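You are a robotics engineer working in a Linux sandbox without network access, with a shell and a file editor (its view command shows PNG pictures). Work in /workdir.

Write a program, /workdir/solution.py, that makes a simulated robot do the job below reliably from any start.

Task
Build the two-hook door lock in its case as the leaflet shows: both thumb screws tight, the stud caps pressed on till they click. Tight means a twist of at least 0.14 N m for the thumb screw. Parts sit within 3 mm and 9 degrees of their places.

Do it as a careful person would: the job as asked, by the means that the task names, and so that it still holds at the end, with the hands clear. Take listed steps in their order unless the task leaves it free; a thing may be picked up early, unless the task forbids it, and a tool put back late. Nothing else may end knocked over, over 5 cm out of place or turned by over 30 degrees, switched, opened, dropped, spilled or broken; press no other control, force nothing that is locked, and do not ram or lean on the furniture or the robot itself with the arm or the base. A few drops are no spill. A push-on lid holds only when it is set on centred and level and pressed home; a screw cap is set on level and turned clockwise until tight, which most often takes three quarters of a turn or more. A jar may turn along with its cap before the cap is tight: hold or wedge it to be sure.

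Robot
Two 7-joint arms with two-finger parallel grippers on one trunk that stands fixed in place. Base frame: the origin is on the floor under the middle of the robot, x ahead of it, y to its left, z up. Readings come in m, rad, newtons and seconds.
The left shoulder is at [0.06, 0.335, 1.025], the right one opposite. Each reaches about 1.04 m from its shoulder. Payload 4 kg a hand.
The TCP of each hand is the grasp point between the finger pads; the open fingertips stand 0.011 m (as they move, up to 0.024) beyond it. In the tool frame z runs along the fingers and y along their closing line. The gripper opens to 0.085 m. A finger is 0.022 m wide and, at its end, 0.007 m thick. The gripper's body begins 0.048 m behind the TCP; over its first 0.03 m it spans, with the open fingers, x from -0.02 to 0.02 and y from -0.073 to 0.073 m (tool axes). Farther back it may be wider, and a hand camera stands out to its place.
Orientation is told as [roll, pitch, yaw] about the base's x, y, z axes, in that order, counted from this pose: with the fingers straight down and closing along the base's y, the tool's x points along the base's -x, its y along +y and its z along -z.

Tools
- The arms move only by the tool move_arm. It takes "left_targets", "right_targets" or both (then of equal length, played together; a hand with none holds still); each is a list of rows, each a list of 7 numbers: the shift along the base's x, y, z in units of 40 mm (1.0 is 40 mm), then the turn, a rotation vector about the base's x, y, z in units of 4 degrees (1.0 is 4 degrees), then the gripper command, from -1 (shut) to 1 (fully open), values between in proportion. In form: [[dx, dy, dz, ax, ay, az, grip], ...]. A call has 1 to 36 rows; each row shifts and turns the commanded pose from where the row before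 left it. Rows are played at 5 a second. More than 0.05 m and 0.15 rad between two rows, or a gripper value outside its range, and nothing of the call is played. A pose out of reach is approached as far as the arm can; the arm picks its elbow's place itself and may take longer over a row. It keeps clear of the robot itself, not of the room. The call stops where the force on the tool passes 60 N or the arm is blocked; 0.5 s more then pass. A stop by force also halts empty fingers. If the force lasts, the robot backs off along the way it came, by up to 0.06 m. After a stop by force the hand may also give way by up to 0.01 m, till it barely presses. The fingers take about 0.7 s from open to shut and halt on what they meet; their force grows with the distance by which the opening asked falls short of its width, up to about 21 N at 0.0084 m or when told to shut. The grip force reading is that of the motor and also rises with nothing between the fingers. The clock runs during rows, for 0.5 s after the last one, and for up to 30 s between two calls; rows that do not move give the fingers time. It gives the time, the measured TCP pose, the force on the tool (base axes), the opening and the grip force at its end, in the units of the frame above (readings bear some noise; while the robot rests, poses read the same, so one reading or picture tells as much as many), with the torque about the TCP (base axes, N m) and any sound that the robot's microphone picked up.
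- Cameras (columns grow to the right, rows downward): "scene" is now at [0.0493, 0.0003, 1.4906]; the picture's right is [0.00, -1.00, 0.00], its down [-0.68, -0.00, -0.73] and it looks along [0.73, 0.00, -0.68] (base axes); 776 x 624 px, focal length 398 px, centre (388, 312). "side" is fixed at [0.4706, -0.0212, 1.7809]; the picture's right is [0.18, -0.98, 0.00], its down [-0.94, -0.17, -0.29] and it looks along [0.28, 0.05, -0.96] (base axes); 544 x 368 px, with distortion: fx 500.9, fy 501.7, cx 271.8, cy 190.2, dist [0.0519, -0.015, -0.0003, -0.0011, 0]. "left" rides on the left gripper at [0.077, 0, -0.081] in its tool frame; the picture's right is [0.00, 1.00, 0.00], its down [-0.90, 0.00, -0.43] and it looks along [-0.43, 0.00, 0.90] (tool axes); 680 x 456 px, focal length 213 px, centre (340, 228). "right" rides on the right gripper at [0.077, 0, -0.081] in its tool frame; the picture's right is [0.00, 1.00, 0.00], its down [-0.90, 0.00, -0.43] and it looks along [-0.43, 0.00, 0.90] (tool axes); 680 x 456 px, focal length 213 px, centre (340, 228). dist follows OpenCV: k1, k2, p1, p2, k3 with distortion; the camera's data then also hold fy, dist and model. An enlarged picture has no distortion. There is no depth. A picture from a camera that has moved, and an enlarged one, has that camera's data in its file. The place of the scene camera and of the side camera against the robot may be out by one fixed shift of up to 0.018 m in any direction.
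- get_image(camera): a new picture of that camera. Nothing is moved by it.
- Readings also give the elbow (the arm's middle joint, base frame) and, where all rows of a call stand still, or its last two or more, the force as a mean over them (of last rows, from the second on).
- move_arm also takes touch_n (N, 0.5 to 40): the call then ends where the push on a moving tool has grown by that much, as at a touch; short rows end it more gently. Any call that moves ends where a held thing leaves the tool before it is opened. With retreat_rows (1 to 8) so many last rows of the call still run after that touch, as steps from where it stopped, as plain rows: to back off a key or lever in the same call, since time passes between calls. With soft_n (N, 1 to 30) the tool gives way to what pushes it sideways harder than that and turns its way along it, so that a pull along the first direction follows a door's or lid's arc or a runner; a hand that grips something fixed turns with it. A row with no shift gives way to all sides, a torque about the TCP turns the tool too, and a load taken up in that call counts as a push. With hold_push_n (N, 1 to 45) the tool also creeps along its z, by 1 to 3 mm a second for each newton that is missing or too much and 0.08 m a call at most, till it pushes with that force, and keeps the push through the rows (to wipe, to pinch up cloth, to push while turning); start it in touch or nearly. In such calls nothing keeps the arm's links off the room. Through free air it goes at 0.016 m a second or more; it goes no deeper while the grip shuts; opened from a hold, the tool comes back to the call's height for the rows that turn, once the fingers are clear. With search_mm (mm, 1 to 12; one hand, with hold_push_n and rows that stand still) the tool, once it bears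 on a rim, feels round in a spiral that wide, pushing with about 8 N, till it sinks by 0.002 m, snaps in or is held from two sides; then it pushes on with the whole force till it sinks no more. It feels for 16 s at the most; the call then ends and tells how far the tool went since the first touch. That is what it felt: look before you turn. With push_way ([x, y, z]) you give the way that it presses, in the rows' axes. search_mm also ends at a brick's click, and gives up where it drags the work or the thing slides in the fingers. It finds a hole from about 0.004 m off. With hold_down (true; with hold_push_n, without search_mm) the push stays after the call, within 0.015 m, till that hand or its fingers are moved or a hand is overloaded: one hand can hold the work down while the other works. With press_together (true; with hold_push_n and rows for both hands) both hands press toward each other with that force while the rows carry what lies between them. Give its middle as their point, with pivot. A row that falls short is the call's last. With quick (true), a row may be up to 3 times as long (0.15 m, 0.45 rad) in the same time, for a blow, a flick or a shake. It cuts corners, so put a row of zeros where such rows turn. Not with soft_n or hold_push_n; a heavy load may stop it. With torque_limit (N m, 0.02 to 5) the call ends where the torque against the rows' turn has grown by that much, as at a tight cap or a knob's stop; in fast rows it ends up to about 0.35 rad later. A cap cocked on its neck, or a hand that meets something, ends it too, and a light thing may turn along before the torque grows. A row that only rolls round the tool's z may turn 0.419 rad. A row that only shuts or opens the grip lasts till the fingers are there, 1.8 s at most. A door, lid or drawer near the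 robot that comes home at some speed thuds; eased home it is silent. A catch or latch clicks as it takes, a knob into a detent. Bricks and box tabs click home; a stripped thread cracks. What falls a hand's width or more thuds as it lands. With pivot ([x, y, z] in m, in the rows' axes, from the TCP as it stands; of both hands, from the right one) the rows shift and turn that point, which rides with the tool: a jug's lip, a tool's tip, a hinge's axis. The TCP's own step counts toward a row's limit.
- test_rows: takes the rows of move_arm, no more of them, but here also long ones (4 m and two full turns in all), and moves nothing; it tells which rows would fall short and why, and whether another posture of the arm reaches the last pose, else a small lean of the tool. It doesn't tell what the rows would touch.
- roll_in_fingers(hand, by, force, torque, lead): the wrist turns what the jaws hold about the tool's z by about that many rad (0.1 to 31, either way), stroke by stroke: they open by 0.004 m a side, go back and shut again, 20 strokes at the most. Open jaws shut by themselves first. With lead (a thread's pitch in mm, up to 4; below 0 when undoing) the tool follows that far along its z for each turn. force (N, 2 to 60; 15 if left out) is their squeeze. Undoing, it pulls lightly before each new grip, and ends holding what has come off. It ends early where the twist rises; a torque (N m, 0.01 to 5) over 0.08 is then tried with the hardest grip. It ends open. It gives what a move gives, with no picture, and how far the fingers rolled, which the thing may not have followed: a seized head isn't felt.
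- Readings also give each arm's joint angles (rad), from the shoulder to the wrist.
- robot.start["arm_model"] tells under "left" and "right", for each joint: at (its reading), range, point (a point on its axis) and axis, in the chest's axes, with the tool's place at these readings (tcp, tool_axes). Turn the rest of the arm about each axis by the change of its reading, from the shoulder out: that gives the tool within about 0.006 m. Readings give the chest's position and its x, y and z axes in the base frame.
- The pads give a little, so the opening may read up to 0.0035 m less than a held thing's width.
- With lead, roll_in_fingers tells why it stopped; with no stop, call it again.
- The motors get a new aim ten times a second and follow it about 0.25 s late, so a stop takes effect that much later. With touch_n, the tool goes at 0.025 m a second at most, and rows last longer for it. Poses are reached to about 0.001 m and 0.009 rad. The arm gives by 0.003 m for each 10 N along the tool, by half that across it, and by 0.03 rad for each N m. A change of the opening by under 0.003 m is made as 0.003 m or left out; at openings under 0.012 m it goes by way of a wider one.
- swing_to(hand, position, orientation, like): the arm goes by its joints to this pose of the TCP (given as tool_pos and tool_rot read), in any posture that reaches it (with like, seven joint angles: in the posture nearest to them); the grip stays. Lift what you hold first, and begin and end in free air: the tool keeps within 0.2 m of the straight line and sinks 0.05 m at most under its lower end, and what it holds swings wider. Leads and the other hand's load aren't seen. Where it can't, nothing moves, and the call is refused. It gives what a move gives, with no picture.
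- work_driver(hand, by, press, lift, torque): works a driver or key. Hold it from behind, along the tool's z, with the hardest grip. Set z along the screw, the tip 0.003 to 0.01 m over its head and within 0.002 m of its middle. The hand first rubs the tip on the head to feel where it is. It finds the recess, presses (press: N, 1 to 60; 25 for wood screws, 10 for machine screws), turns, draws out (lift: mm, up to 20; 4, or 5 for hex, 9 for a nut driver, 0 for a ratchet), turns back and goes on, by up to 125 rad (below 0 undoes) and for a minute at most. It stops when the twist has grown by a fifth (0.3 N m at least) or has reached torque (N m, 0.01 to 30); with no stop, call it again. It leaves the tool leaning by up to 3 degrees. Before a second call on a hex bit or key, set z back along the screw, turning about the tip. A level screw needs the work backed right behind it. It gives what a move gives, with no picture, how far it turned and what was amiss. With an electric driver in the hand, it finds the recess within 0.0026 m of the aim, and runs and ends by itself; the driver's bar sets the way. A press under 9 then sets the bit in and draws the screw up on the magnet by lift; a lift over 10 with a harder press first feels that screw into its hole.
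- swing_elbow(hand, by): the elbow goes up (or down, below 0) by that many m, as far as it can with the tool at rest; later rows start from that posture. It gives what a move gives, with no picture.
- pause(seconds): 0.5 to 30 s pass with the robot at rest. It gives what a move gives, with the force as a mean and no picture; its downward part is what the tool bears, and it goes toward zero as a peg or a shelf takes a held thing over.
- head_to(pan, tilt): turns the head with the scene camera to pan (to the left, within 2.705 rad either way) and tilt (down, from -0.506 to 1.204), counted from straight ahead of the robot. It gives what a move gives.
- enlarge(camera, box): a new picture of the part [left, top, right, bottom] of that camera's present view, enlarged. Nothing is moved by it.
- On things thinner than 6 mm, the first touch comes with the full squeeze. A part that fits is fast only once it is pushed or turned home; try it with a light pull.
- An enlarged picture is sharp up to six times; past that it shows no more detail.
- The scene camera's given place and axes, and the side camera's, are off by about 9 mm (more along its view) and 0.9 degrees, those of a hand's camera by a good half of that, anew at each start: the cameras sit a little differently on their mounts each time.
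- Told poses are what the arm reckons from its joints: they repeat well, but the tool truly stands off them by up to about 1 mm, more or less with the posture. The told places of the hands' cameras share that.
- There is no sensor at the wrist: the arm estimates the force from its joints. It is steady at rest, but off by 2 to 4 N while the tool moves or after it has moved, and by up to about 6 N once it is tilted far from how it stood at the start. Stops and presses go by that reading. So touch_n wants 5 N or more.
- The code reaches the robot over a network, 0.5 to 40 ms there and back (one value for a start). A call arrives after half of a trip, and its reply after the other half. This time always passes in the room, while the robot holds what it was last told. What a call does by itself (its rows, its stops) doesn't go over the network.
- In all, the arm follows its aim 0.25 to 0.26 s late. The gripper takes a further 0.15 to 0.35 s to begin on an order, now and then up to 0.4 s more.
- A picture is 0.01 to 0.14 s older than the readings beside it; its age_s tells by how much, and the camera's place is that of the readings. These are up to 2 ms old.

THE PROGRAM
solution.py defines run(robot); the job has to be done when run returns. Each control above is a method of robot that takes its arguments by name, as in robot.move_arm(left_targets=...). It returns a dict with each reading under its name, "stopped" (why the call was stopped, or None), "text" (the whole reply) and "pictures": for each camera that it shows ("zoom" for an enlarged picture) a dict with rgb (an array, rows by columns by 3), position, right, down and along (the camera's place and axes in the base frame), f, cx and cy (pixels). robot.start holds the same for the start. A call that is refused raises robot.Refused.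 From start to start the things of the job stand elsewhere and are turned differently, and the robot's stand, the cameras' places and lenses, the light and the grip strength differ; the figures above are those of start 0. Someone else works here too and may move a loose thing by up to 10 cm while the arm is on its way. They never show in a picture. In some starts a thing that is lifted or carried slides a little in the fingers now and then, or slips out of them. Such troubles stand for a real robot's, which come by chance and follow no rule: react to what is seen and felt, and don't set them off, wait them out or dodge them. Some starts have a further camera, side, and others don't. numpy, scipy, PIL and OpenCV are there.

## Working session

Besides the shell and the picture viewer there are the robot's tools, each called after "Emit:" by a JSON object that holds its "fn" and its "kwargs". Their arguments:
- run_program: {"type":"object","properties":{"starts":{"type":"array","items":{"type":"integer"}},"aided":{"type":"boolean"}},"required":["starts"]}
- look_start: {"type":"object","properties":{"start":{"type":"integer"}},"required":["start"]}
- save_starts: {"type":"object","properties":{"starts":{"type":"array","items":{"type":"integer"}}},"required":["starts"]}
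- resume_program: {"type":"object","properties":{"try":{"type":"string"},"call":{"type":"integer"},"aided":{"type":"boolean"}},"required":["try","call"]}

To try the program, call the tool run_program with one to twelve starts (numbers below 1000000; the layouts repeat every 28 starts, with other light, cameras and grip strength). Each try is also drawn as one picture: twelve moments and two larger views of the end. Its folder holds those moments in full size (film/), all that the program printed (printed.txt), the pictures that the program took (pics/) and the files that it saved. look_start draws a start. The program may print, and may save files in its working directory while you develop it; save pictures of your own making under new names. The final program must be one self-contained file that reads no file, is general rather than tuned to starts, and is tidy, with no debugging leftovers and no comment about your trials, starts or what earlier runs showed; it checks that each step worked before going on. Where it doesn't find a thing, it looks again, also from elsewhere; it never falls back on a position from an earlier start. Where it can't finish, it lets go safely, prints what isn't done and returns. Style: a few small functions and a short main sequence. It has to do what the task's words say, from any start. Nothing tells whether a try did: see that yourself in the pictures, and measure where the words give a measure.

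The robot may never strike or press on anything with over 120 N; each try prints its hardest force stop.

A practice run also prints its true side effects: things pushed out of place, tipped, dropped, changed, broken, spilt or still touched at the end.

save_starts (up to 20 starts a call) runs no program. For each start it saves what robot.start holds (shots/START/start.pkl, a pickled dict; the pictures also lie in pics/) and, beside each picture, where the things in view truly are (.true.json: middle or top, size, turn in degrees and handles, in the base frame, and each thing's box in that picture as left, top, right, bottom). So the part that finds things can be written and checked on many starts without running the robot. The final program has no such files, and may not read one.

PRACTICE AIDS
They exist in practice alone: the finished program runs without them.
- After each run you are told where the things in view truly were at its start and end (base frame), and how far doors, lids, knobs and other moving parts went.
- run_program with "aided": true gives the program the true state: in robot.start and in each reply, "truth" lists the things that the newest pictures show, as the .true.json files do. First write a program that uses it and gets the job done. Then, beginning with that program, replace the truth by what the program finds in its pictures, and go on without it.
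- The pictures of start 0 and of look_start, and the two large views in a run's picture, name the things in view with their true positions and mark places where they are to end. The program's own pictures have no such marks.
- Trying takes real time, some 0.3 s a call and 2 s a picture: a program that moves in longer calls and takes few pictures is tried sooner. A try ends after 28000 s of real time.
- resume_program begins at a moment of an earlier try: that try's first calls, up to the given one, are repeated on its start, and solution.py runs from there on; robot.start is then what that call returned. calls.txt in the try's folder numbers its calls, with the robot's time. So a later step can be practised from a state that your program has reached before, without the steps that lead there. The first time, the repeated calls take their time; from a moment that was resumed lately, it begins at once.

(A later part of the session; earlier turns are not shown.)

```bash
cd /workdir; ls -la src dev tmp | head -100; wc -l src/*.py; cat build.sh
```

```text
dev:
total 1832
drwxr-xr-x  2 agent agent    4096 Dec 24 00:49 .
drwxr-xr-x 10 agent agent    4096 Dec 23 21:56 ..
-rw-r--r--  1 agent agent    2254 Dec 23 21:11 ba.py
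-rw-r--r--  1 agent agent     356 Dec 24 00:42 ck.py
-rw-r--r--  1 agent agent    1255 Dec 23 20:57 ex1.py
-rw-r--r--  1 agent agent    2391 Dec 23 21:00 ex2.py
-rw-r--r--  1 agent agent    1192 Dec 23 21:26 ex3.py
-rw-r--r--  1 agent agent    1731 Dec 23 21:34 ex4.py
-rw-r--r--  1 agent agent     789 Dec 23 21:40 ex5.py
-rw-r--r--  1 agent agent    1986 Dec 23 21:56 ex6.py
-rw-r--r--  1 agent agent    1618 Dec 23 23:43 ex7.py
-rw-r--r--  1 agent agent    3006 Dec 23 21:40 exlib.py
-rw-r--r--  1 agent agent 1704946 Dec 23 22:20 found.pkl
-rw-r--r--  1 agent agent    5139 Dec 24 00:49 harness.py
-rw-r--r--  1 agent agent    3790 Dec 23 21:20 he.py
-rw-r--r--  1 agent agent     293 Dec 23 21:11 he0.pkl
-rw-r--r--  1 agent agent     293 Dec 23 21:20 he1.pkl
-rwxr-xr-x  1 agent agent     159 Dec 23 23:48 lg.sh
-rw-r--r--  1 agent agent    1457 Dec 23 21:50 lib.py
-rw-r--r--  1 agent agent    4669 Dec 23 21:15 meas.py
-rw-r--r--  1 agent agent    4117 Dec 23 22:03 mounts.pkl
-rw-r--r--  1 agent agent    5976 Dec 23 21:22 pm.py
-rw-r--r--  1 agent agent    1441 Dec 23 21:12 rect.py
-rw-r--r--  1 agent agent     716 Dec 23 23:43 refit.py
-rw-r--r--  1 agent agent     793 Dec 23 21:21 rig.py
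-rw-r--r--  1 agent agent    2932 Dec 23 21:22 rigfit.py
-rw-r--r--  1 agent agent     441 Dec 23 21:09 show.py
-rw-r--r--  1 agent agent     510 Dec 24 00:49 spy.py
-rw-r--r--  1 agent agent     781 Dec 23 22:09 sv.py
-rw-r--r--  1 agent agent    1144 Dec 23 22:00 t_bias.py
-rw-r--r--  1 agent agent    1142 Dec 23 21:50 t_cal.py
-rw-r--r--  1 agent agent    1496 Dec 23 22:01 t_cal2.py
-rw-r--r--  1 agent agent     250 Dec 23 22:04 t_cyl.py
-rw-r--r--  1 agent agent    3062 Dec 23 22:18 t_plan.py
-rw-r--r--  1 agent agent     964 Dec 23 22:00 t_rs.py
-rw-r--r--  1 agent agent     870 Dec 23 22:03 t_rs2.py
-rw-r--r--  1 agent agent    1549 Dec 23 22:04 t_sc.py
-rw-r--r--  1 agent agent    1333 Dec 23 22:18 t_sv.py

src:
total 112
drwxr-xr-x  2 agent agent  4096 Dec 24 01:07 .
drwxr-xr-x 10 agent agent  4096 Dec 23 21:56 ..
-rw-r--r--  1 agent agent   484 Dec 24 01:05 00_head.py
-rw-r--r--  1 agent agent  8223 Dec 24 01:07 10_geometry.py
-rw-r--r--  1 agent agent  5060 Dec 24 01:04 20_parts.py
-rw-r--r--  1 agent agent  5181 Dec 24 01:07 22_kinds.py
-rw-r--r--  1 agent agent  2220 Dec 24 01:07 25_gripper.py
-rw-r--r--  1 agent agent 10398 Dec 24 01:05 30_vision.py
-rw-r--r--  1 agent agent 11170 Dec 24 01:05 35_survey.py
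-rw-r--r--  1 agent agent 10785 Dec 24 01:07 40_hand.py
-rw-r--r--  1 agent agent  9558 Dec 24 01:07 50_plan.py
-rw-r--r--  1 agent agent  9338 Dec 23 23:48 60_bench.py
-rw-r--r--  1 agent agent  4804 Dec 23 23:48 70_job.py

tmp:
total 116912
drwxr-xr-x  3 agent agent     4096 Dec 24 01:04 .
drwxr-xr-x 10 agent agent     4096 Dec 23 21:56 ..
-rw-r--r--  1 agent agent  1645462 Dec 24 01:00 a.png
-rw-r--r--  1 agent agent  3726690 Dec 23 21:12 b.png
-rw-r--r--  1 agent agent  1447840 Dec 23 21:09 c.png
-rw-r--r--  1 agent agent  1200282 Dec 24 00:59 m.png
-rw-r--r--  1 agent agent  6512138 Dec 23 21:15 m_back.pkl
-rw-r--r--  1 agent agent 12093866 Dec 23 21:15 m_bar.pkl
-rw-r--r--  1 agent agent  3721274 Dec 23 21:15 m_cap.pkl
-rw-r--r--  1 agent agent 12093866 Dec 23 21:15 m_case.pkl
-rw-r--r--  1 agent agent  9303002 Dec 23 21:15 m_cover.pkl
-rw-r--r--  1 agent agent  3721274 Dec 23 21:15 m_cyl.pkl
-rw-r--r--  1 agent agent  3721274 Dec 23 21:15 m_detent.pkl
-rw-r--r--  1 agent agent 12093866 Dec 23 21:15 m_face.pkl
-rw-r--r--  1 agent agent  7442426 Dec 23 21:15 m_guide.pkl
-rw-r--r--  1 agent agent 12093866 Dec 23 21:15 m_handle.pkl
-rw-r--r--  1 agent agent  7442426 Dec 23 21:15 m_hook.pkl
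-rw-r--r--  1 agent agent  3721274 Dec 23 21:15 m_hub.pkl
-rw-r--r--  1 agent agent  3721274 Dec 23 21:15 m_lever.pkl
-rw-r--r--  1 agent agent  3721274 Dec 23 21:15 m_plunger.pkl
-rw-r--r--  1 agent agent  7442426 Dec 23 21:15 m_screw.pkl
-rw-r--r--  1 agent agent  2790986 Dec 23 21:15 m_spindle.pkl
-rw-r--r--  1 agent agent     3240 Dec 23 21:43 mem.txt
drwxr-xr-x  2 agent agent     4096 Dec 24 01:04 src_v1
-rw-r--r--  1 agent agent      832 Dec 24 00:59 t1.py
-rw-r--r--  1 agent agent      536 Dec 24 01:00 t2.py
-rw-r--r--  1 agent agent      895 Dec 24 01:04 t3.py
   16 src/00_head.py
  194 src/10_geometry.py
  102 src/20_parts.py
  112 src/22_kinds.py
   45 src/25_gripper.py
  209 src/30_vision.py
  207 src/35_survey.py
  205 src/40_hand.py
  176 src/50_plan.py
  186 src/60_bench.py
  110 src/70_job.py
 1562 total
#!/bin/sh
# build.sh [extra dev files...] : joins src/*.py (and any dev additions) into solution.py
cd /workdir && python - "$@" <<'PY'
import glob,sys
open('solution.py','w').write('\n\n'.join(open(f).read().strip('\n')+'\n' for f in sorted(glob.glob('src/*.py'))+sys.argv[1:]))
PY
python -m py_compile solution.py
```

```bash
cd /workdir; cat src/00_head.py src/10_geometry.py src/20_parts.py
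```

```text
"""Builds the two-hook door lock. Lengths are in mm and angles in degrees unless a name says otherwise."""
import itertools
from dataclasses import dataclass
from functools import cache, cached_property

import cv2
import numpy as np
from numpy.linalg import inv, norm
from scipy import ndimage
from scipy.optimize import linear_sum_assignment
from scipy.spatial.distance import cdist
from scipy.spatial.transform import Rotation

VOXEL = 0.5
LOWER, UPPER = 0, -1
X, Y, Z = np.eye(3)
# ---------------------------------------------------------------- poses and solids

def pose(xyz=(0, 0, 0), yaw=0.0, rot=None):
    """A 4 x 4 pose from a place and either a yaw or a rotation matrix."""
    T = np.eye(4)
    T[:3, :3] = turn((0, 0, yaw)) if rot is None else rot
    T[:3, 3] = xyz
    return T


def turn(vector):
    return Rotation.from_rotvec(np.array(vector, float), degrees=True).as_matrix()


def turn_vector(rot):
    return Rotation.from_matrix(rot[:3, :3]).as_rotvec(degrees=True)


def apply(T, points):
    return np.asarray(points, float) @ T[:3, :3].T + T[:3, 3]


def nudge(T, step):
    """T shifted by step[:3] and turned about its own origin by step[3:]."""
    return pose(T[:3, 3] + step[:3], rot=turn(step[3:]) @ T[:3, :3])


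def offset(T, origin):
    """The step that nudges origin to T."""
    return np.r_[T[:3, 3] - origin[:3, 3], turn_vector(T[:3, :3] @ origin[:3, :3].T)]


def freedom(T, shifts, turns, frame=None):
    """The likely nudges of T as columns: shifts along and turns about the axes of a frame (the base's, at T)."""
    frame = pose(T[:3, 3]) if frame is None else frame
    axes, arm = frame[:3, :3], T[:3, 3] - frame[:3, 3]
    swing = np.radians(np.cross(axes.T, arm).T)
    return np.block([[axes, swing], [np.zeros((3, 3)), axes]]) * np.r_[shifts, turns]


def unit(v):
    return v / np.maximum(norm(v, axis=-1, keepdims=True), 1e-9)


def arccos(value):
    return np.degrees(np.arccos(np.clip(value, -1, 1)))


def heading(degrees):
    return np.array([np.cos(np.radians(degrees)), np.sin(np.radians(degrees))])


def bearing(v):
    return np.degrees(np.arctan2(v[1], v[0]))


def circle(r, x=0.0, y=0.0, corners=28):
    return heading(np.arange(corners) * 360 / corners).T * r + (x, y)


def rectangle(x0, x1, y0, y1, r=0.0):
    (x0, x1), (y0, y1) = sorted((x0, x1)), sorted((y0, y1))
    corners = np.array([(x1 - r, y1 - r), (x0 + r, y1 - r), (x0 + r, y0 + r), (x1 - r, y0 + r)])
    if not r:
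        return corners
    return np.array([c + r * heading(90 * k + a) for k, c in enumerate(corners) for a in (0, 30, 60, 90)])


def mirrored(half):
    """A whole outline from its half at x >= 0."""
    return np.array(list(half) + [(-x, y) for x, y in half[::-1] if x])


def box_crossing(low, high, points, way):
    """How far along its way each point's ray enters and leaves a box."""
    cuts = np.stack([(low - points) / (way + 1e-9), (high - points) / (way + 1e-9)])
    return np.maximum(cuts.min(0).max(-1), 0.5), cuts.max(0).min(-1)


class Solid:
    """An outline drawn out from low to high along an axis, whose place in the outline z then takes.

    top and foot are (height, inset) of a taper at that end; a hole takes material away and shows one rim."""

    def __init__(self, outline, low, high, top=None, foot=None, hole=False, rim=UPPER, along="z"):
        outline = np.array(outline, float)
        x, y = outline.T
        if (np.sum(x * np.roll(y, -1) - y * np.roll(x, -1)) < 0) != hole:
            outline = outline[::-1]
        outward = unit(np.roll(outline, -1, 0) - outline)[:, ::-1] * (1, -1)
        before = np.roll(outward, 1, 0)
        mitre = (outward + before) / (1 + np.sum(outward * before, 1))[:, None]
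        levels = [(low, foot[1]), (low + foot[0], 0)] if foot else [(low, 0)]
        levels += [(high - top[0], 0), (high, top[1])] if top else [(high, 0)]
        self.rings = np.array([np.c_[outline - mitre * inset, np.full(len(x), z)] for z, inset in levels])
        self.hole, self.rim, self.axes = hole, rim, {"x": [2, 1, 0], "y": [0, 2, 1], "z": [0, 1, 2]}[along]

    def edges(self):
        """The edges as (start, end, normal of one face, normal of the other)."""
        here, ahead = self.rings, np.roll(self.rings, -1, 1)
        sides = unit(np.cross(ahead[:-1] - here[:-1], here[1:] - here[:-1]))
        cap = np.broadcast_to((0.0, 0.0, 1.0), here[:1].shape)
        faces = np.concatenate([-cap, sides, cap])
        around = np.stack([here, ahead, faces[:-1], faces[1:]], 2)
        upright = np.stack([here[:-1], here[1:], sides, np.roll(sides, 1, 1)], 2)
        edges = around[self.rim] if self.hole else np.concatenate([around, upright])
        return edges.reshape(-1, 4, 3)[..., self.axes]

    def draw(self, mask, project):
        """Draws the solid's silhouette into a mask."""
        rings = np.round(project(self.rings[..., self.axes]) * 16).astype(np.int32)
        walls = np.stack([rings[0], np.roll(rings[0], 1, 0), np.roll(rings[-1], 1, 0), rings[-1]], 1)
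        for face in (*rings, *walls):
            cv2.fillPoly(mask, [face], 1, shift=4)

    def stamp(self, filled, corner):
        """Draws the solid into a voxel grid."""
        grid = filled.transpose(self.axes)
        rings = (self.rings - corner[self.axes]) / VOXEL
        heights = rings[:, 0, 2]
        for k in range(max(0, round(heights[0]) - self.hole), min(grid.shape[2], round(heights[-1]) + 1 + self.hole)):
            at = np.interp(k, heights, np.arange(len(rings)))
            below = min(int(at), len(rings) - 2)
            outline = rings[below] + (at - below) * (rings[below + 1] - rings[below])
            mask = np.zeros(grid.shape[:2], np.uint8)
            cv2.fillPoly(mask, [np.round(outline[:, 1::-1] * 16).astype(np.int32)], 1, shift=4)
            grid[:, :, k][mask > 0] = not self.hole


class Shape:
    """A rigid body made of solids, with its edges, its inside and points on its skin."""

    def __init__(self, *solids):
        self.solids = solids
        self.measure(np.concatenate([solid.edges() for solid in solids]))

    def measure(self, edges):
        self.edges, one, other = edges, edges[:, 2], edges[:, 3]
        self.sharp = (np.sum(one * other, 1) < 0.6) | (np.maximum(one[:, 2], other[:, 2]) > 0.999)
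        self.low, self.high = self.edges[:, 0].min(0), self.edges[:, 0].max(0)
        self.middle, self.radius = (self.low + self.high) / 2, norm(self.high - self.low) / 2
        self.corner = self.low - 2 * VOXEL
        self.corners = np.array(list(itertools.product(*zip(self.low, self.high))))

    @cached_property
    def filled(self):
        grid = np.zeros(np.ceil((self.high - self.corner) / VOXEL).astype(int) + 3, bool)
        for solid in self.solids:
            solid.stamp(grid, self.corner)
        return grid

    @cached_property
    def core(self):
        return ndimage.binary_erosion(self.filled)

    @cached_property
    def skin(self):
        cells = np.argwhere(self.filled & ~self.core)
        cells = cells[np.random.default_rng(0).permutation(len(cells))]
        points = cells[np.unique(cells // 4, axis=0, return_index=True)[1]] * VOXEL + self.corner
        return np.clip(points, self.low, self.high)

    def draw(self, mask, T, project):
        for solid in self.solids:
            if not solid.hole:
                solid.draw(mask, lambda points: project(apply(T, points)))

    def hides(self, points, eye):
        """Which of the points lie behind this body as seen from the eye (all in its frame)."""
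        way = unit(eye - points)
        enter, leave = box_crossing(self.low, self.high, points, way)
        hidden = np.zeros(len(points), bool)
        crossing = np.flatnonzero(leave > enter)
        if len(crossing):
            steps = np.linspace(enter[crossing], leave[crossing], int(min(70, (leave - enter).max() / 0.7)) + 2)
            cells = np.round((points[crossing] + steps[..., None] * way[crossing] - self.corner) / VOXEL).astype(int)
            hidden[crossing] = self.core[cells[..., 0], cells[..., 1], cells[..., 2]].any(0)
        return hidden


class Assembly(Shape):
    """Several (shape, pose) pairs taken as one body."""

    def __init__(self, bodies):
        self.bodies = bodies
        self.measure(np.concatenate([shape.edges @ T[:3, :3].T + np.outer((1, 1, 0, 0), T[:3, 3]) for shape, T in bodies]))
        self.skin = np.concatenate([apply(T, shape.skin) for shape, T in bodies])

    def draw(self, mask, T, project):
        for shape, place in self.bodies:
            shape.draw(mask, T @ place, project)

    def hides(self, points, eye):
        return np.any([shape.hides(apply(inv(T), points), apply(inv(T), eye)) for shape, T in self.bodies], 0)
# ---------------------------------------------------------------- the shapes of the parts

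BEVEL = (0.3, 0.3)
BOTH = (-1, 1)
STAND_HOLES = (-50, 0, 50)


def pin(r, x, y, low, high, taper=(3.0, 1.2)):
    return Solid(circle(r, x, y), low, high, top=taper)


def bore(r, x, y, low, high, rim=UPPER):
    return Solid(circle(r, x, y), low, high, hole=True, rim=rim)


def block(x0, x1, y0, y1, low, high, r=0.0, **kind):
    return Solid(rectangle(x0, x1, y0, y1, r), low, high, **kind)


def case_shape():
    ring = heading(np.linspace(129, 411, 12)).T
    solids = [block(-110, 110, -31, 31, 0, 3, r=4, top=BEVEL), block(-20, 20, 28, 31, 0, 7.5, top=BEVEL),
              block(18, 40, -22.3, 1.3, 3, 6), block(19.6, 38.4, -20.7, -0.3, 3, 6, hole=True),
              block(-37.4, -20.6, -25, 4.3, 3, 6), block(-35.8, -22.2, -25, 2.7, 3, 6, hole=True),
              Solid(np.r_[14.8 * ring, 13.4 * ring[::-1]] + (0, -5), 3, 6)]
    for s in BOTH:
        solids += [block(20 * s, 110 * s, 28, 31, 0, 21, top=BEVEL), block(107 * s, 110 * s, -26.5, 31, 0, 21, top=BEVEL),
                   block(20.3 * s, 43.7 * s, 16.7, 28, 3, 6), block(21.9 * s, 42.1 * s, 18.3, 27.5, 3, 6, hole=True),
                   pin(6.5, 96 * s, 17, 3, 21, (0.5, 0.5)), bore(2.8, 96 * s, 17, 9, 21),
                   pin(3.5, 92 * s, -11, 3, 29), pin(4, 58 * s, -5, 3, 19.5)]
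        solids += [pin(2, x * s, y, 3, 9, (2.5, 1)) for x, y in ((8.7, 13), (49.3, -22), (66.7, -22))]
    return Shape(*solids)


CRANK = [(6, 9.6), (6, 17), (4.2, 21.2), (0, 23)]


def hook_shape():
    boss = mirrored([(6, -9.6), (9.2, -6.3), (11, -2.3), (11, 2.3), (9.2, 6.3)] + CRANK)
    claw = [(-6, -38), (-2.9, -44), (4.1, -47), (13, -46), (19, -41), (21, -34), (20, -29.1), (14.1, -29.1),
            (13, -35), (10, -37), (6, -35)]
    return Shape(Solid(list(boss) + claw, 0, 9, top=BEVEL), bore(4.5, 0, 0, 0, 9), pin(2.5, 0, 17, 9, 17))


def hub_shape():
    disc = [(2, -11.8), (5.8, -10.5), (9, -7.9), (11.1, -4.4), (11.9, -0.5), (11.4, 3.4), (9.7, 6.9), (7, 9.5)]
    return Shape(Solid(mirrored(disc + CRANK), 0, 9, top=BEVEL), block(-4.65, 4.65, -4.65, 4.65, 0, 9, hole=True),
                 pin(2.5, 0, 17, 9, 17))


def faceplate_shape():
    outline = [(125, 0), (125, 18), (-125, 18), (-125, 0)]
    for x, height in ((-58, 10), (-29, 12), (58, 10)):
        outline += [(x - 7, 0), (x - 7, height), (x + 7, height), (x + 7, 0)]
    solids = [Solid(outline, -20, -16, along="y")]
    for s in BOTH:
        solids += [block(82 * s, 102 * s, -16, 10, 0, 12), bore(4.05, 92 * s, 0, 0, 12)]
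    return Shape(*solids)


def cover_shape():
    solids = [block(-110, 110, -29, 29, 0, 3, r=4, top=BEVEL), bore(6.5, 0, -7, 0, 3)]
    for s in BOTH:
        solids += [bore(3.3, 96 * s, 15, 0, 3), bore(4.1, 92 * s, -13, 0, 3), pin(3, 62 * s, 16, 3, 28, (3, 1))]
    return Shape(*solids)


def backplate_shape():
    return Shape(block(-76, 76, -24, 24, 0, 9, r=9, top=(0.5, 0.5)), bore(6.5, 0, -10, 0, 9), bore(9, -32, -8, 0, 9),
                 bore(3.55, -62, 13, 0, 9), bore(3.55, 62, 13, 0, 9))


def handle_shape():
    arch = mirrored([(34, 41.8), (42, 38.2), (46, 30), (47, 0), (36.3, 0), (34, 25), (29.2, 29.6)])
    foot = mirrored([(7.2, 44.3), (9, 54), (9, 62), (7.8, 66.5), (4.5, 69.8), (0, 71)])[:, ::-1]
    solids = [Solid(arch, -7, 7, top=(1, 1), foot=(1, 1), along="y")]
    for s in BOTH:
        solids += [Solid(foot * (s, 1), 0, 8, top=(0.5, 0.5)), bore(3.55, 62 * s, 0, 0, 8)]
    return Shape(*solids)


def lever_shape():
    half = [(0, -9.5), (4.7, -8.2), (8.2, -4.7), (9.5, 0), (8.1, 5.1), (5, 28), (2.4, 31)]
    return Shape(Solid(mirrored(half)[:, ::-1], 0, 16, top=(0.6, 0.6)),
                 block(-4.5, 4.5, -4.5, 4.5, 0, 13, hole=True, rim=LOWER))


SHAPES = {
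    "case": case_shape(), "hook": hook_shape(), "hub": hub_shape(), "faceplate": faceplate_shape(),
    "cover": cover_shape(), "backplate": backplate_shape(), "handle": handle_shape(), "lever": lever_shape(),
    "plunger": Shape(Solid(mirrored([(2, -21), (6, -15), (6, 21)]), 0, 11, top=BEVEL)),
    "detent": Shape(block(-8, 8, -9, 9, 0, 13.2, top=BEVEL, foot=(0.5, 0.5)), bore(3.6, 0, 0, 13, 13.2)),
    "guide": Shape(block(-9, 9, -4, 4, 0, 15.8, top=(0.5, 0.5), foot=(0.5, 0.5))),
    "bar": Shape(block(-70, 70, -6.5, 6.5, 0, 6, r=4.5, top=BEVEL), *(bore(3.35, x, 0, 0, 6) for x in (-58, 0, 58))),
    "screw": Shape(Solid(circle(9.9), 11.5, 22, top=(0.7, 0.7), foot=(0.7, 0.7)), Solid(circle(3), 0, 11.5, foot=(2, 1))),
    "spindle": Shape(block(-4, 4, -4, 4, 0, 43, top=(2, 1.5))),
    "cylinder": Shape(Solid(circle(8.5), 0, 22, top=(0.7, 0.7), foot=(1.5, 1)), bore(5.5, 0, 0, 21.8, 22),
                      block(-0.7, 0.7, -4.3, 4.3, 21, 22, hole=True)),
    "cap": Shape(Solid(circle(7), 0, 10.2), bore(3.5, 0, 0, 0, 8, LOWER)),
    "rack": Shape(block(-40, 40, -5, 5, 0, 4), block(40, 50, -65, 65, 0, 10), block(-50, -40, -65, 65, 0, 10)),
    "stand": Shape(block(-75, 75, -16, 16, 0, 18.5, r=3, top=(0.5, 0.5)), *(bore(3.1, x, 0, 4, 18.5) for x in STAND_HOLES)),
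}
```

```bash
cd /workdir; cat src/22_kinds.py src/25_gripper.py src/30_vision.py
```

```text
# ---------------------------------------------------------------- the kinds of parts, and the leaflet's steps

@dataclass(frozen=True)
class Grip:
    """Two opposite faces of a part: their distance, the bearing of the line between them (None for a round part),
    and their extent along the pads and in height. The pads' middle may be set off by shift to either side."""
    width: float
    across: float
    span: tuple
    heights: tuple
    shift: float = 6.0
    centre: tuple = (0, 0)
    cost: float = 0.0


@dataclass(eq=False)
class Kind:
    """How many there are, their colour, the least turn that leaves one the same, how high over its seat one enters,
    its grips, and its directions that may point down after a fall."""
    name: str
    count: int
    tone: str
    period: int
    entry: float = 0.0
    grips: tuple = ()
    falls: tuple = ()

    @cached_property
    def shape(self):
        return SHAPES[self.name]

    @cached_property
    def rests(self):
        """The poses in which it can lie on the plane z = 0, the upright one first."""
        turns = [turn(arccos(-down[2]) * (unit(np.cross(down, (0, 0, -1))) if down[:2].any() else X))
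                 for down in unit(np.array([(0, 0, -1), *self.falls], float))]
        return [pose((0, 0, -(self.shape.edges[:, 0] @ rot[2]).min()), rot=rot) for rot in turns]

    def yaws(self, rest, step):
        """The yaws that give it different looks in a rest."""
        return np.arange(0, self.period if abs(rest[2, 2]) > 0.999 else 360, step)


ROUND = 30
CRANK_PIN = Grip(5, None, (-1, 1), (9, 15), 7, (0, 17), 7)
KINDS = {kind.name: kind for kind in (
    Kind("case", 1, "grey", 360, 0, (Grip(62, 90, (-19, 19), (0, 3)),)),
    Kind("plunger", 1, "brass", 360, 3,
         (Grip(12, 0, (-17, 17), (0, 11), 7, (0, 2)), Grip(42, 90, (-2, 2), (0, 11), cost=2)), (X,)),
    Kind("detent", 1, "red", 180, 3, (Grip(16, 0, (-9, 9), (0, 13)), Grip(18, 90, (-8, 8), (0, 13))), (X, Y, Z)),
    Kind("guide", 2, "pale", 180, 18, (Grip(18, 0, (-4, 4), (0, 15), 9), Grip(8, 90, (-9, 9), (0, 15))), (X, Y)),
    Kind("hub", 1, "brass", 360, 6,
         (Grip(23.8, 0, (-2, 2), (0, 9)), Grip(34.8, 90, (-1, 1), (0, 9), 5, (0, 5.6), 1), CRANK_PIN),
         ((0, -0.28, 0.96), (-0.93, 0.37, 0))),
    Kind("hook", 2, "grey", 360, 16.5,
         (Grip(22, 0, (-2, 2), (0, 9)), Grip(70, 93, (-2, 2), (0, 9), 5, (2, -12), 4), CRANK_PIN),
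         ((0, -0.13, 0.99), (-0.99, -0.14, 0))),
    Kind("bar", 1, "brass", 180, 8, (Grip(13, 90, (-40, 40), (0, 6), 8),)),
    Kind("faceplate", 1, "grey", 360, 26, (Grip(4, 90, (-22, 22), (0, 18), 7, (0, -18)),)),
    Kind("cover", 1, "grey", 360, 8,
         (Grip(58, 90, (-40, 40), (0, 3), 8), *(Grip(6, None, (-1, 1), (3, 25), 0, (62 * s, 16), 8) for s in BOTH))),
    Kind("screw", 2, "brass", ROUND, 8, (Grip(19.8, None, (-1, 1), (12, 21)),), (X, Z, (0.84, 0, -0.54))),
    Kind("backplate", 1, "pale", 360, 25, (Grip(48, 90, (-40, 40), (0, 9), 12),)),
    Kind("spindle", 1, "black", 90, 30, (Grip(8, 0, (-4, 4), (22, 41), 8), Grip(8, 90, (-4, 4), (22, 41), 8)), (X,)),
    Kind("lever", 1, "black", 360, 13, (Grip(19, 90, (-1, 1), (0, 15)), Grip(40.5, 0, (-1, 1), (0, 15), 5, (10.75, 0), 2)),
         ((0.16, -0.99, 0), (0.16, 0.99, 0), Z)),
    Kind("cylinder", 1, "brass", 180, 9, (Grip(17, None, (-1, 1), (2, 21)),), (X, Z)),
    Kind("handle", 1, "pale", 180, 16,
         (Grip(14, 90, (-29, 29), (30, 41), 10), *(Grip(34.7, 0, (-3, 3), (0, 8), 7, (53.6 * s, 0), 9) for s in BOTH)),
         ((0, 1, 0.06),)),
    Kind("cap", 2, "black", ROUND, 8, (Grip(14, None, (-1, 1), (0, 10)),), (X, Z)),
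    Kind("rack", 1, "brass", 180), Kind("stand", 1, "brass", 180))}

# The parts in the leaflet's order, each with its seat in the case's frame.
LEAFLET = [("plunger", -29, -20, 3), ("detent", 29, -10.5, 3), ("guide", -32, 24, 3), ("guide", 32, 24, 3),
           ("hub", 0, -5, 3), ("hook", -58, -5, 3), ("hook", 58, -5, 3), ("bar", 0, 12, 12), ("faceplate", 0, -11, 3),
           ("cover", 0, 2, 21), ("screw", -96, 17, 16.2), ("screw", 96, 17, 16.2), ("backplate", 0, 5, 24),
           ("spindle", 0, -5, 3), ("lever", 0, -5, 33), ("cylinder", -32, -3, 24), ("handle", 0, 18, 33),
           ("cap", -62, 18, 41), ("cap", 62, 18, 41)]
TIGHT_SCREW_HEIGHT = 12.0
# What a part goes onto or into, where that is not the case.
MATES = {"screw": "cover", "backplate": "cover", "spindle": "hub", "lever": "spindle", "cylinder": "backplate",
         "handle": "cover", "cap": "cover"}


@dataclass(eq=False)
class Thing:
    """A part where it is in the base frame, whether it may have tumbled unseen and, once it is in the lock, its seat."""
    kind: Kind
    pose: np.ndarray
    doubtful: bool = False
    seat: np.ndarray = None

    @property
    def body(self):
        return self.kind.shape, self.pose

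    @property
    def middle(self):
        return apply(self.pose, self.kind.shape.middle)

    @property
    def corners(self):
        return apply(self.pose, self.kind.shape.corners)

    @property
    def skin(self):
        return apply(self.pose, self.kind.shape.skin)

    @property
    def upright(self):
        return self.pose[2, 2] > 0.98
# ---------------------------------------------------------------- the gripper, in its tool frame

FULLY_OPEN = 85.2
PAD_WIDTH, PAD_LENGTH, PAD_THICKNESS = 22.0, 37.5, 6.6


def fingertip(opening):
    """How far the fingertips stand beyond the TCP."""
    return np.sqrt(57.49 ** 2 - (opening / 2 - 5.7) ** 2) - 33.08


def pad_outline(opening):
    """A pad's (x, z) outline, whose end has rounded corners."""
    tip = fingertip(opening)
    return mirrored([(11, tip - PAD_LENGTH)] + [(6.28, tip - 4.72) + 4.72 * heading(a) for a in (0, 22.5, 45, 67.5, 90)])


@cache
def pad_corners(opening):
    layers = (s * (opening / 2 + depth) for s in BOTH for depth in (0, PAD_THICKNESS))
    return np.array([(x, y, z) for y in layers for x, z in pad_outline(opening)])


def gripper_boxes(narrow, wide=None):
    """(low, high) corners of boxes round the hand while its opening goes from narrow to wide."""
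    inner, outer, tip = narrow / 2, (narrow if wide is None else wide) / 2, fingertip(narrow)
    finger = np.array([[(-11, inner, tip - PAD_LENGTH), (11, outer + PAD_THICKNESS, tip)],
                       [(-11, inner, tip - 45), (11, outer + 13, tip - 9)],
                       [(-20, inner, -85), (20, outer + 32, tip - 37)]])
    body = [[(-22, -73, -85), (22, 73, -48)], [(-45, -60, -330), (45, 60, -68)], [(52, -24, -115), (104, 24, -52)],
            [(-62, -24, -155), (-35, 24, -95)], [(0, -48, -215), (100, 48, -150)]]
    return np.concatenate([finger, np.sort(finger * (1, -1, 1), axis=1), body])


def open_fingers_shape():
    """The open pads and the palm, on which a hand's camera is gauged."""
    pad = pad_outline(FULLY_OPEN)
    palm = mirrored([(15.16, -55), (15.16, -49.27), (7.79, -49.27), (0, -51.34)])[:, ::-1]
    layers = [sorted((inner * s, outer * s)) for s in BOTH for inner, outer in ((42.76, 44.33), (44.33, 49.4))]
    return Shape(*(Solid(pad, *layer, along="y") for layer in layers), Solid(palm, 8.47, 11.47, along="x"))


OPEN_FINGERS = open_fingers_shape()
KNUCKLES = np.array([[(-15, 47, -50), (15, 62, -29)], [(-15, -62, -50), (15, -47, -29)], [(-15, 36, -60), (15, 62, -38)],
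                     [(-15, -62, -60), (15, -36, -38)], [(-20, -25, -75), (12.5, 25, -54.5)]])
# ---------------------------------------------------------------- fitting shapes to pictures

def greenness(rgb, least=0.06, surely=0.13):
    """From 0 to 1: how much a colour is that of the table."""
    red, green, blue = np.moveaxis(rgb, -1, 0)
    return np.clip(((green - np.maximum(red, blue)) / (green + 15) - least) / (surely - least), 0, 1)


def tint_of(rgb):
    """The gains that take a camera's colour cast out of a picture with the table in it."""
    small = cv2.resize(rgb.astype(np.float32), None, fx=0.2, fy=0.2, interpolation=cv2.INTER_AREA).reshape(-1, 3)
    green = greenness(small, 0.0, 1.0)
    table = np.median(small[green >= 0.7 * np.percentile(green, 95)], 0)
    return np.float32((0.81, 1, 0.81) * table[[1, 1, 1]] / table)


def balanced(rgb, tint):
    """A picture with its cast taken out and its exposure evened out on the table's green."""
    rgb = rgb * tint
    table = rgb[::4, ::4, 1][greenness(rgb[::4, ::4]) > 0.5]
    return rgb * np.float32(170 / np.median(table)) if len(table) > 500 else rgb


class View:
    """A picture with its camera's pose, and the boxes of the hand (in the tool's frame) that stand in it."""

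    def __init__(self, rgb, f, centre, camera, tool, boxes):
        self.rgb, self.f, self.centre = rgb, f, np.array(centre, float)
        self.camera, self.eye, self.tool, self.boxes = camera, camera[:3, 3], tool, boxes
        self.size = np.array(rgb.shape[1::-1])
        self.smooth = cv2.GaussianBlur(rgb, (0, 0), 0.8)

    def project(self, points):
        local = (points - self.eye) @ self.camera[:3, :3]
        return self.f * local[..., :2] / np.maximum(local[..., 2:], 1.0) + self.centre

    def cast(self, pixels, height):
        """Where the rays through pixels meet the level plane at a height."""
        pixels = (np.asarray(pixels, float) - self.centre) / self.f
        rays = np.concatenate([pixels, np.ones_like(pixels[..., :1])], -1) @ self.camera[:3, :3].T
        return self.eye + rays * (height - self.eye[2]) / np.minimum(rays[..., 2:], -0.05)

    def pixel_slopes(self, points):
        """How each point's pixel moves with the point: N x 2 x 3."""
        axes = self.camera[:3, :3].T
        local = (points - self.eye) @ axes.T
        return self.f / local[:, 2, None, None] * (axes[:2] - (local[:, :2] / local[:, 2:])[..., None] * axes[2])

    def scale(self, point):
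        """Pixels per mm at a point."""
        return self.f / max(1.0, (point - self.eye) @ self.camera[:3, 2])

    def colours(self, pixels):
        flat = pixels.reshape(len(pixels), -1, 2).astype(np.float32)
        values = cv2.remap(self.smooth, flat, None, cv2.INTER_LINEAR, borderMode=cv2.BORDER_REPLICATE)
        return values.reshape(pixels.shape[:-1] + (3,))

    def shows(self, points, others=()):
        """Which points are in the picture and behind neither the hand nor the other (shape, pose) pairs."""
        pixels = self.project(points)
        shown = np.all((pixels > 3) & (pixels < self.size - 4), 1)
        back = inv(self.tool)
        near = apply(back, points)[:, None]
        enter, leave = box_crossing(self.boxes[:, 0], self.boxes[:, 1], near, unit(apply(back, self.eye) - near))
        shown &= ~np.any(leave > enter, 1)
        for shape, T in others:
            back = inv(T)
            shown[shown] = ~shape.hides(apply(back, points[shown]), apply(back, self.eye))
        return shown

    def silhouette(self, shape, T, margin=0, zoom=1.0):
        """The shape's mask in a window round it, and that window's top left pixel."""
        pixels = zoom * self.project(apply(T, shape.corners))
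        corner = np.floor(pixels.min(0)).astype(int) - margin
        mask = np.zeros(np.minimum(np.ceil(pixels.max(0)).astype(int) + margin + 1 - corner, 3000)[::-1], np.uint8)
        shape.draw(mask, T, lambda points: zoom * self.project(points) - corner)
        return mask, corner


@dataclass
class Contour:
    """Points on the edges of a body that a view shows, their outward normals there, and which lie on its outline."""
    view: View
    points: np.ndarray
    normals: np.ndarray
    outline: np.ndarray
    spacing: float

    @property
    def weights(self):
        return np.where(self.outline, 1.0, 0.5)

    def pose_slopes(self, T):
        """How far each point moves along its normal, in pixels, with a nudge of T."""
        slopes = np.einsum("ni,nij->nj", self.normals, self.view.pixel_slopes(self.points))
        return np.c_[slopes, np.radians(np.cross(self.points - T[:3, 3], slopes))]

    def bareness(self):
        """The share of the outline just inside of which the picture shows the table."""
        inset = max(3.0, 0.8 * self.view.scale(self.points[0]))
        colours = self.view.colours((self.view.project(self.points) - inset * self.normals)[:, None])[:, 0]
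        return np.sum(self.outline & (greenness(colours) > 0.9) & (colours[:, 1] > 110)) / max(1, self.outline.sum())

    def edges(self, reach):
        """The picture's edges along each normal: their offsets in pixels, and strengths from 0 to 1."""
        along = np.arange(-reach - 4, reach + 5)
        across = self.normals[:, None, ::-1] * (1, -1) * np.array([-1.5, 0, 1.5])[:, None]
        line = self.view.project(self.points)[:, None] + along[:, None] * self.normals[:, None]
        profile = self.view.colours(line[:, :, None] + across[:, None]).mean(2)
        slope = norm(profile[:, 4:-2] - profile[:, 2:-4], axis=2) / 2
        left, mid, right = slope[:, :-2], slope[:, 1:-1], slope[:, 2:]
        peak = (mid > left) & (mid >= right)
        where = along[4:-4] + peak * (left - right) / np.minimum(2 * (left - 2 * mid + right), -1e-6)
        strength = peak * mid ** 2 / (mid ** 2 + 4.0 ** 2) * (mid / (ndimage.maximum_filter1d(mid, 7, axis=1) + 1e-6)) ** 2
        green = greenness(profile)
        before, after = green[:, 1:-7], green[:, 7:-1]
        return where, strength * np.where(self.outline[:, None], 1 - 0.7 * before, 1 - 0.7 * np.minimum(before, after))


def contour(shape, T, view, others=(), spacing=3.0, most=500):
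    """What a view shows of a shape's outline and sharp edges."""
    start, end, one, other = shape.edges.transpose(1, 0, 2)
    sight = apply(inv(T), view.eye) - start
    facing = (np.sum(one * sight, 1) > 0).astype(int) + (np.sum(other * sight, 1) > 0)
    seen = np.flatnonzero((facing == 1) | (facing == 2) & shape.sharp)
    a, b = apply(T, start[seen]), apply(T, end[seen])
    run = view.project(b) - view.project(a)
    length = np.minimum(norm(run, axis=1), 3000) / facing[seen] + 1e-9
    ends = np.cumsum(length)
    spacing = max(spacing, ends[-1] / (3 * most))
    marks = np.arange(0, ends[-1], spacing)
    k = np.searchsorted(ends, marks)
    points = b[k] - ((ends[k] - marks) / length[k])[:, None] * (b - a)[k]
    keep = np.flatnonzero(view.shows(points, [(shape, T)] + list(others)))
    spacing *= max(1, len(keep) / most)
    keep = keep[np.linspace(0, len(keep) - 1, min(most, len(keep))).astype(int)]
    points, k = points[keep], k[keep]
    normals = unit(run[k])[:, ::-1] * (1, -1)
    outward = np.einsum("nij,nj->ni", view.pixel_slopes(points), (one + other)[seen[k]] @ T[:3, :3].T)
    normals *= np.where(np.sum(normals * outward, 1) < 0, -1, 1)[:, None]
    return Contour(view, points, normals, facing[seen[k]] == 1, spacing)


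@dataclass
class Fit:
    """A pose, the share of the shape's edges that the pictures bear out there, and those edges' length in pixels."""
    pose: np.ndarray
    support: float
    length: float = 0.0

    @property
    def evidence(self):
        return (self.support - 0.35) * self.length


def best_fit(fits):
    return max(fits, key=lambda found: found.support)


DRAWS = np.random.default_rng(0).normal(size=(2500, 6)) * np.linspace(0, 1.6, 2500)[:, None] ** 0.5


def best_draw(contours, T, spread, z, extent):
    """Of many poses within an extent of z, the one whose edges meet most of the pictures', and how closely they lie."""
    draws, score, gaps = extent * DRAWS, 0, []
    for c in contours:
        moves = c.pose_slopes(T) @ spread @ draws.T
        reach = int(np.clip(np.percentile(np.abs(moves[:, -200:]), 98), 4, 90))
        gaps.append(max(1.0, reach / 12))
        strength = c.edges(reach)[1]
        bell = -(np.arange(-round(2 * gaps[-1]), round(2 * gaps[-1]) + 1) / gaps[-1]) ** 2 / 6
        ridge = np.pad(ndimage.grey_dilation(strength, structure=bell[None]).clip(0), ((0, 0), (1, 1)))
        cells = np.clip(np.round(moves).astype(int) + reach + 1, 0, 2 * reach + 2)
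        score = score + c.weights @ np.take_along_axis(ridge, cells, 1)
    score = score / sum(c.weights.sum() for c in contours) - 0.004 * np.sum((z + draws) ** 2, 1)
    return z + draws[np.argmax(score)], max(gaps)


def pulled(contours, T, spread, z, blur):
    """One least-squares step of z towards the edges within about blur pixels, and the share of edges so found."""
    A, b, found = np.eye(6), -z, 0
    for c in contours:
        where, strength = c.edges(int(3 * blur) + 1)
        near = strength * np.exp(-where ** 2 / (2 * blur ** 2))
        total = near.sum(1)
        slopes = c.pose_slopes(T) @ spread
        weighted = slopes.T * c.weights * total / (total + 0.15) / (3 * blur) ** 2
        A, b = A + weighted @ slopes, b + weighted @ (np.sum(near * where, 1) / (total + 1e-9))
        found += c.weights @ near.max(1)
    return z + np.linalg.solve(A, b), found / sum(c.weights.sum() for c in contours)


def fit(shape, guess, spread, views, others=()):
    """The pose, some likely nudges (the columns of spread) from the guess, that lays a shape on the views' edges."""
    z, support, blur = np.zeros(6), 0.0, 1.0
    finest = max(1.0, 0.15 * views[0].scale(apply(guess, shape.middle)))
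    for extent in (1.0, 0.35, 0, 0, 0, 0, 0):
        T = nudge(guess, spread @ z)
        contours = [c for c in (contour(shape, T, view, others) for view in views) if len(c.points) > 11]
        if not contours:
            return Fit(guess, 0.0)
        if extent:
            z, blur = best_draw(contours, T, spread, z, extent)
            blur *= 2
        else:
            z, support = pulled(contours, T, spread, z, max(blur, finest))
            blur *= 0.6
    support *= min(1.0, 1.2 - 2 * np.mean([c.bareness() for c in contours]))
    return Fit(nudge(guess, spread @ z), support, sum(c.spacing * c.weights.sum() for c in contours))
```

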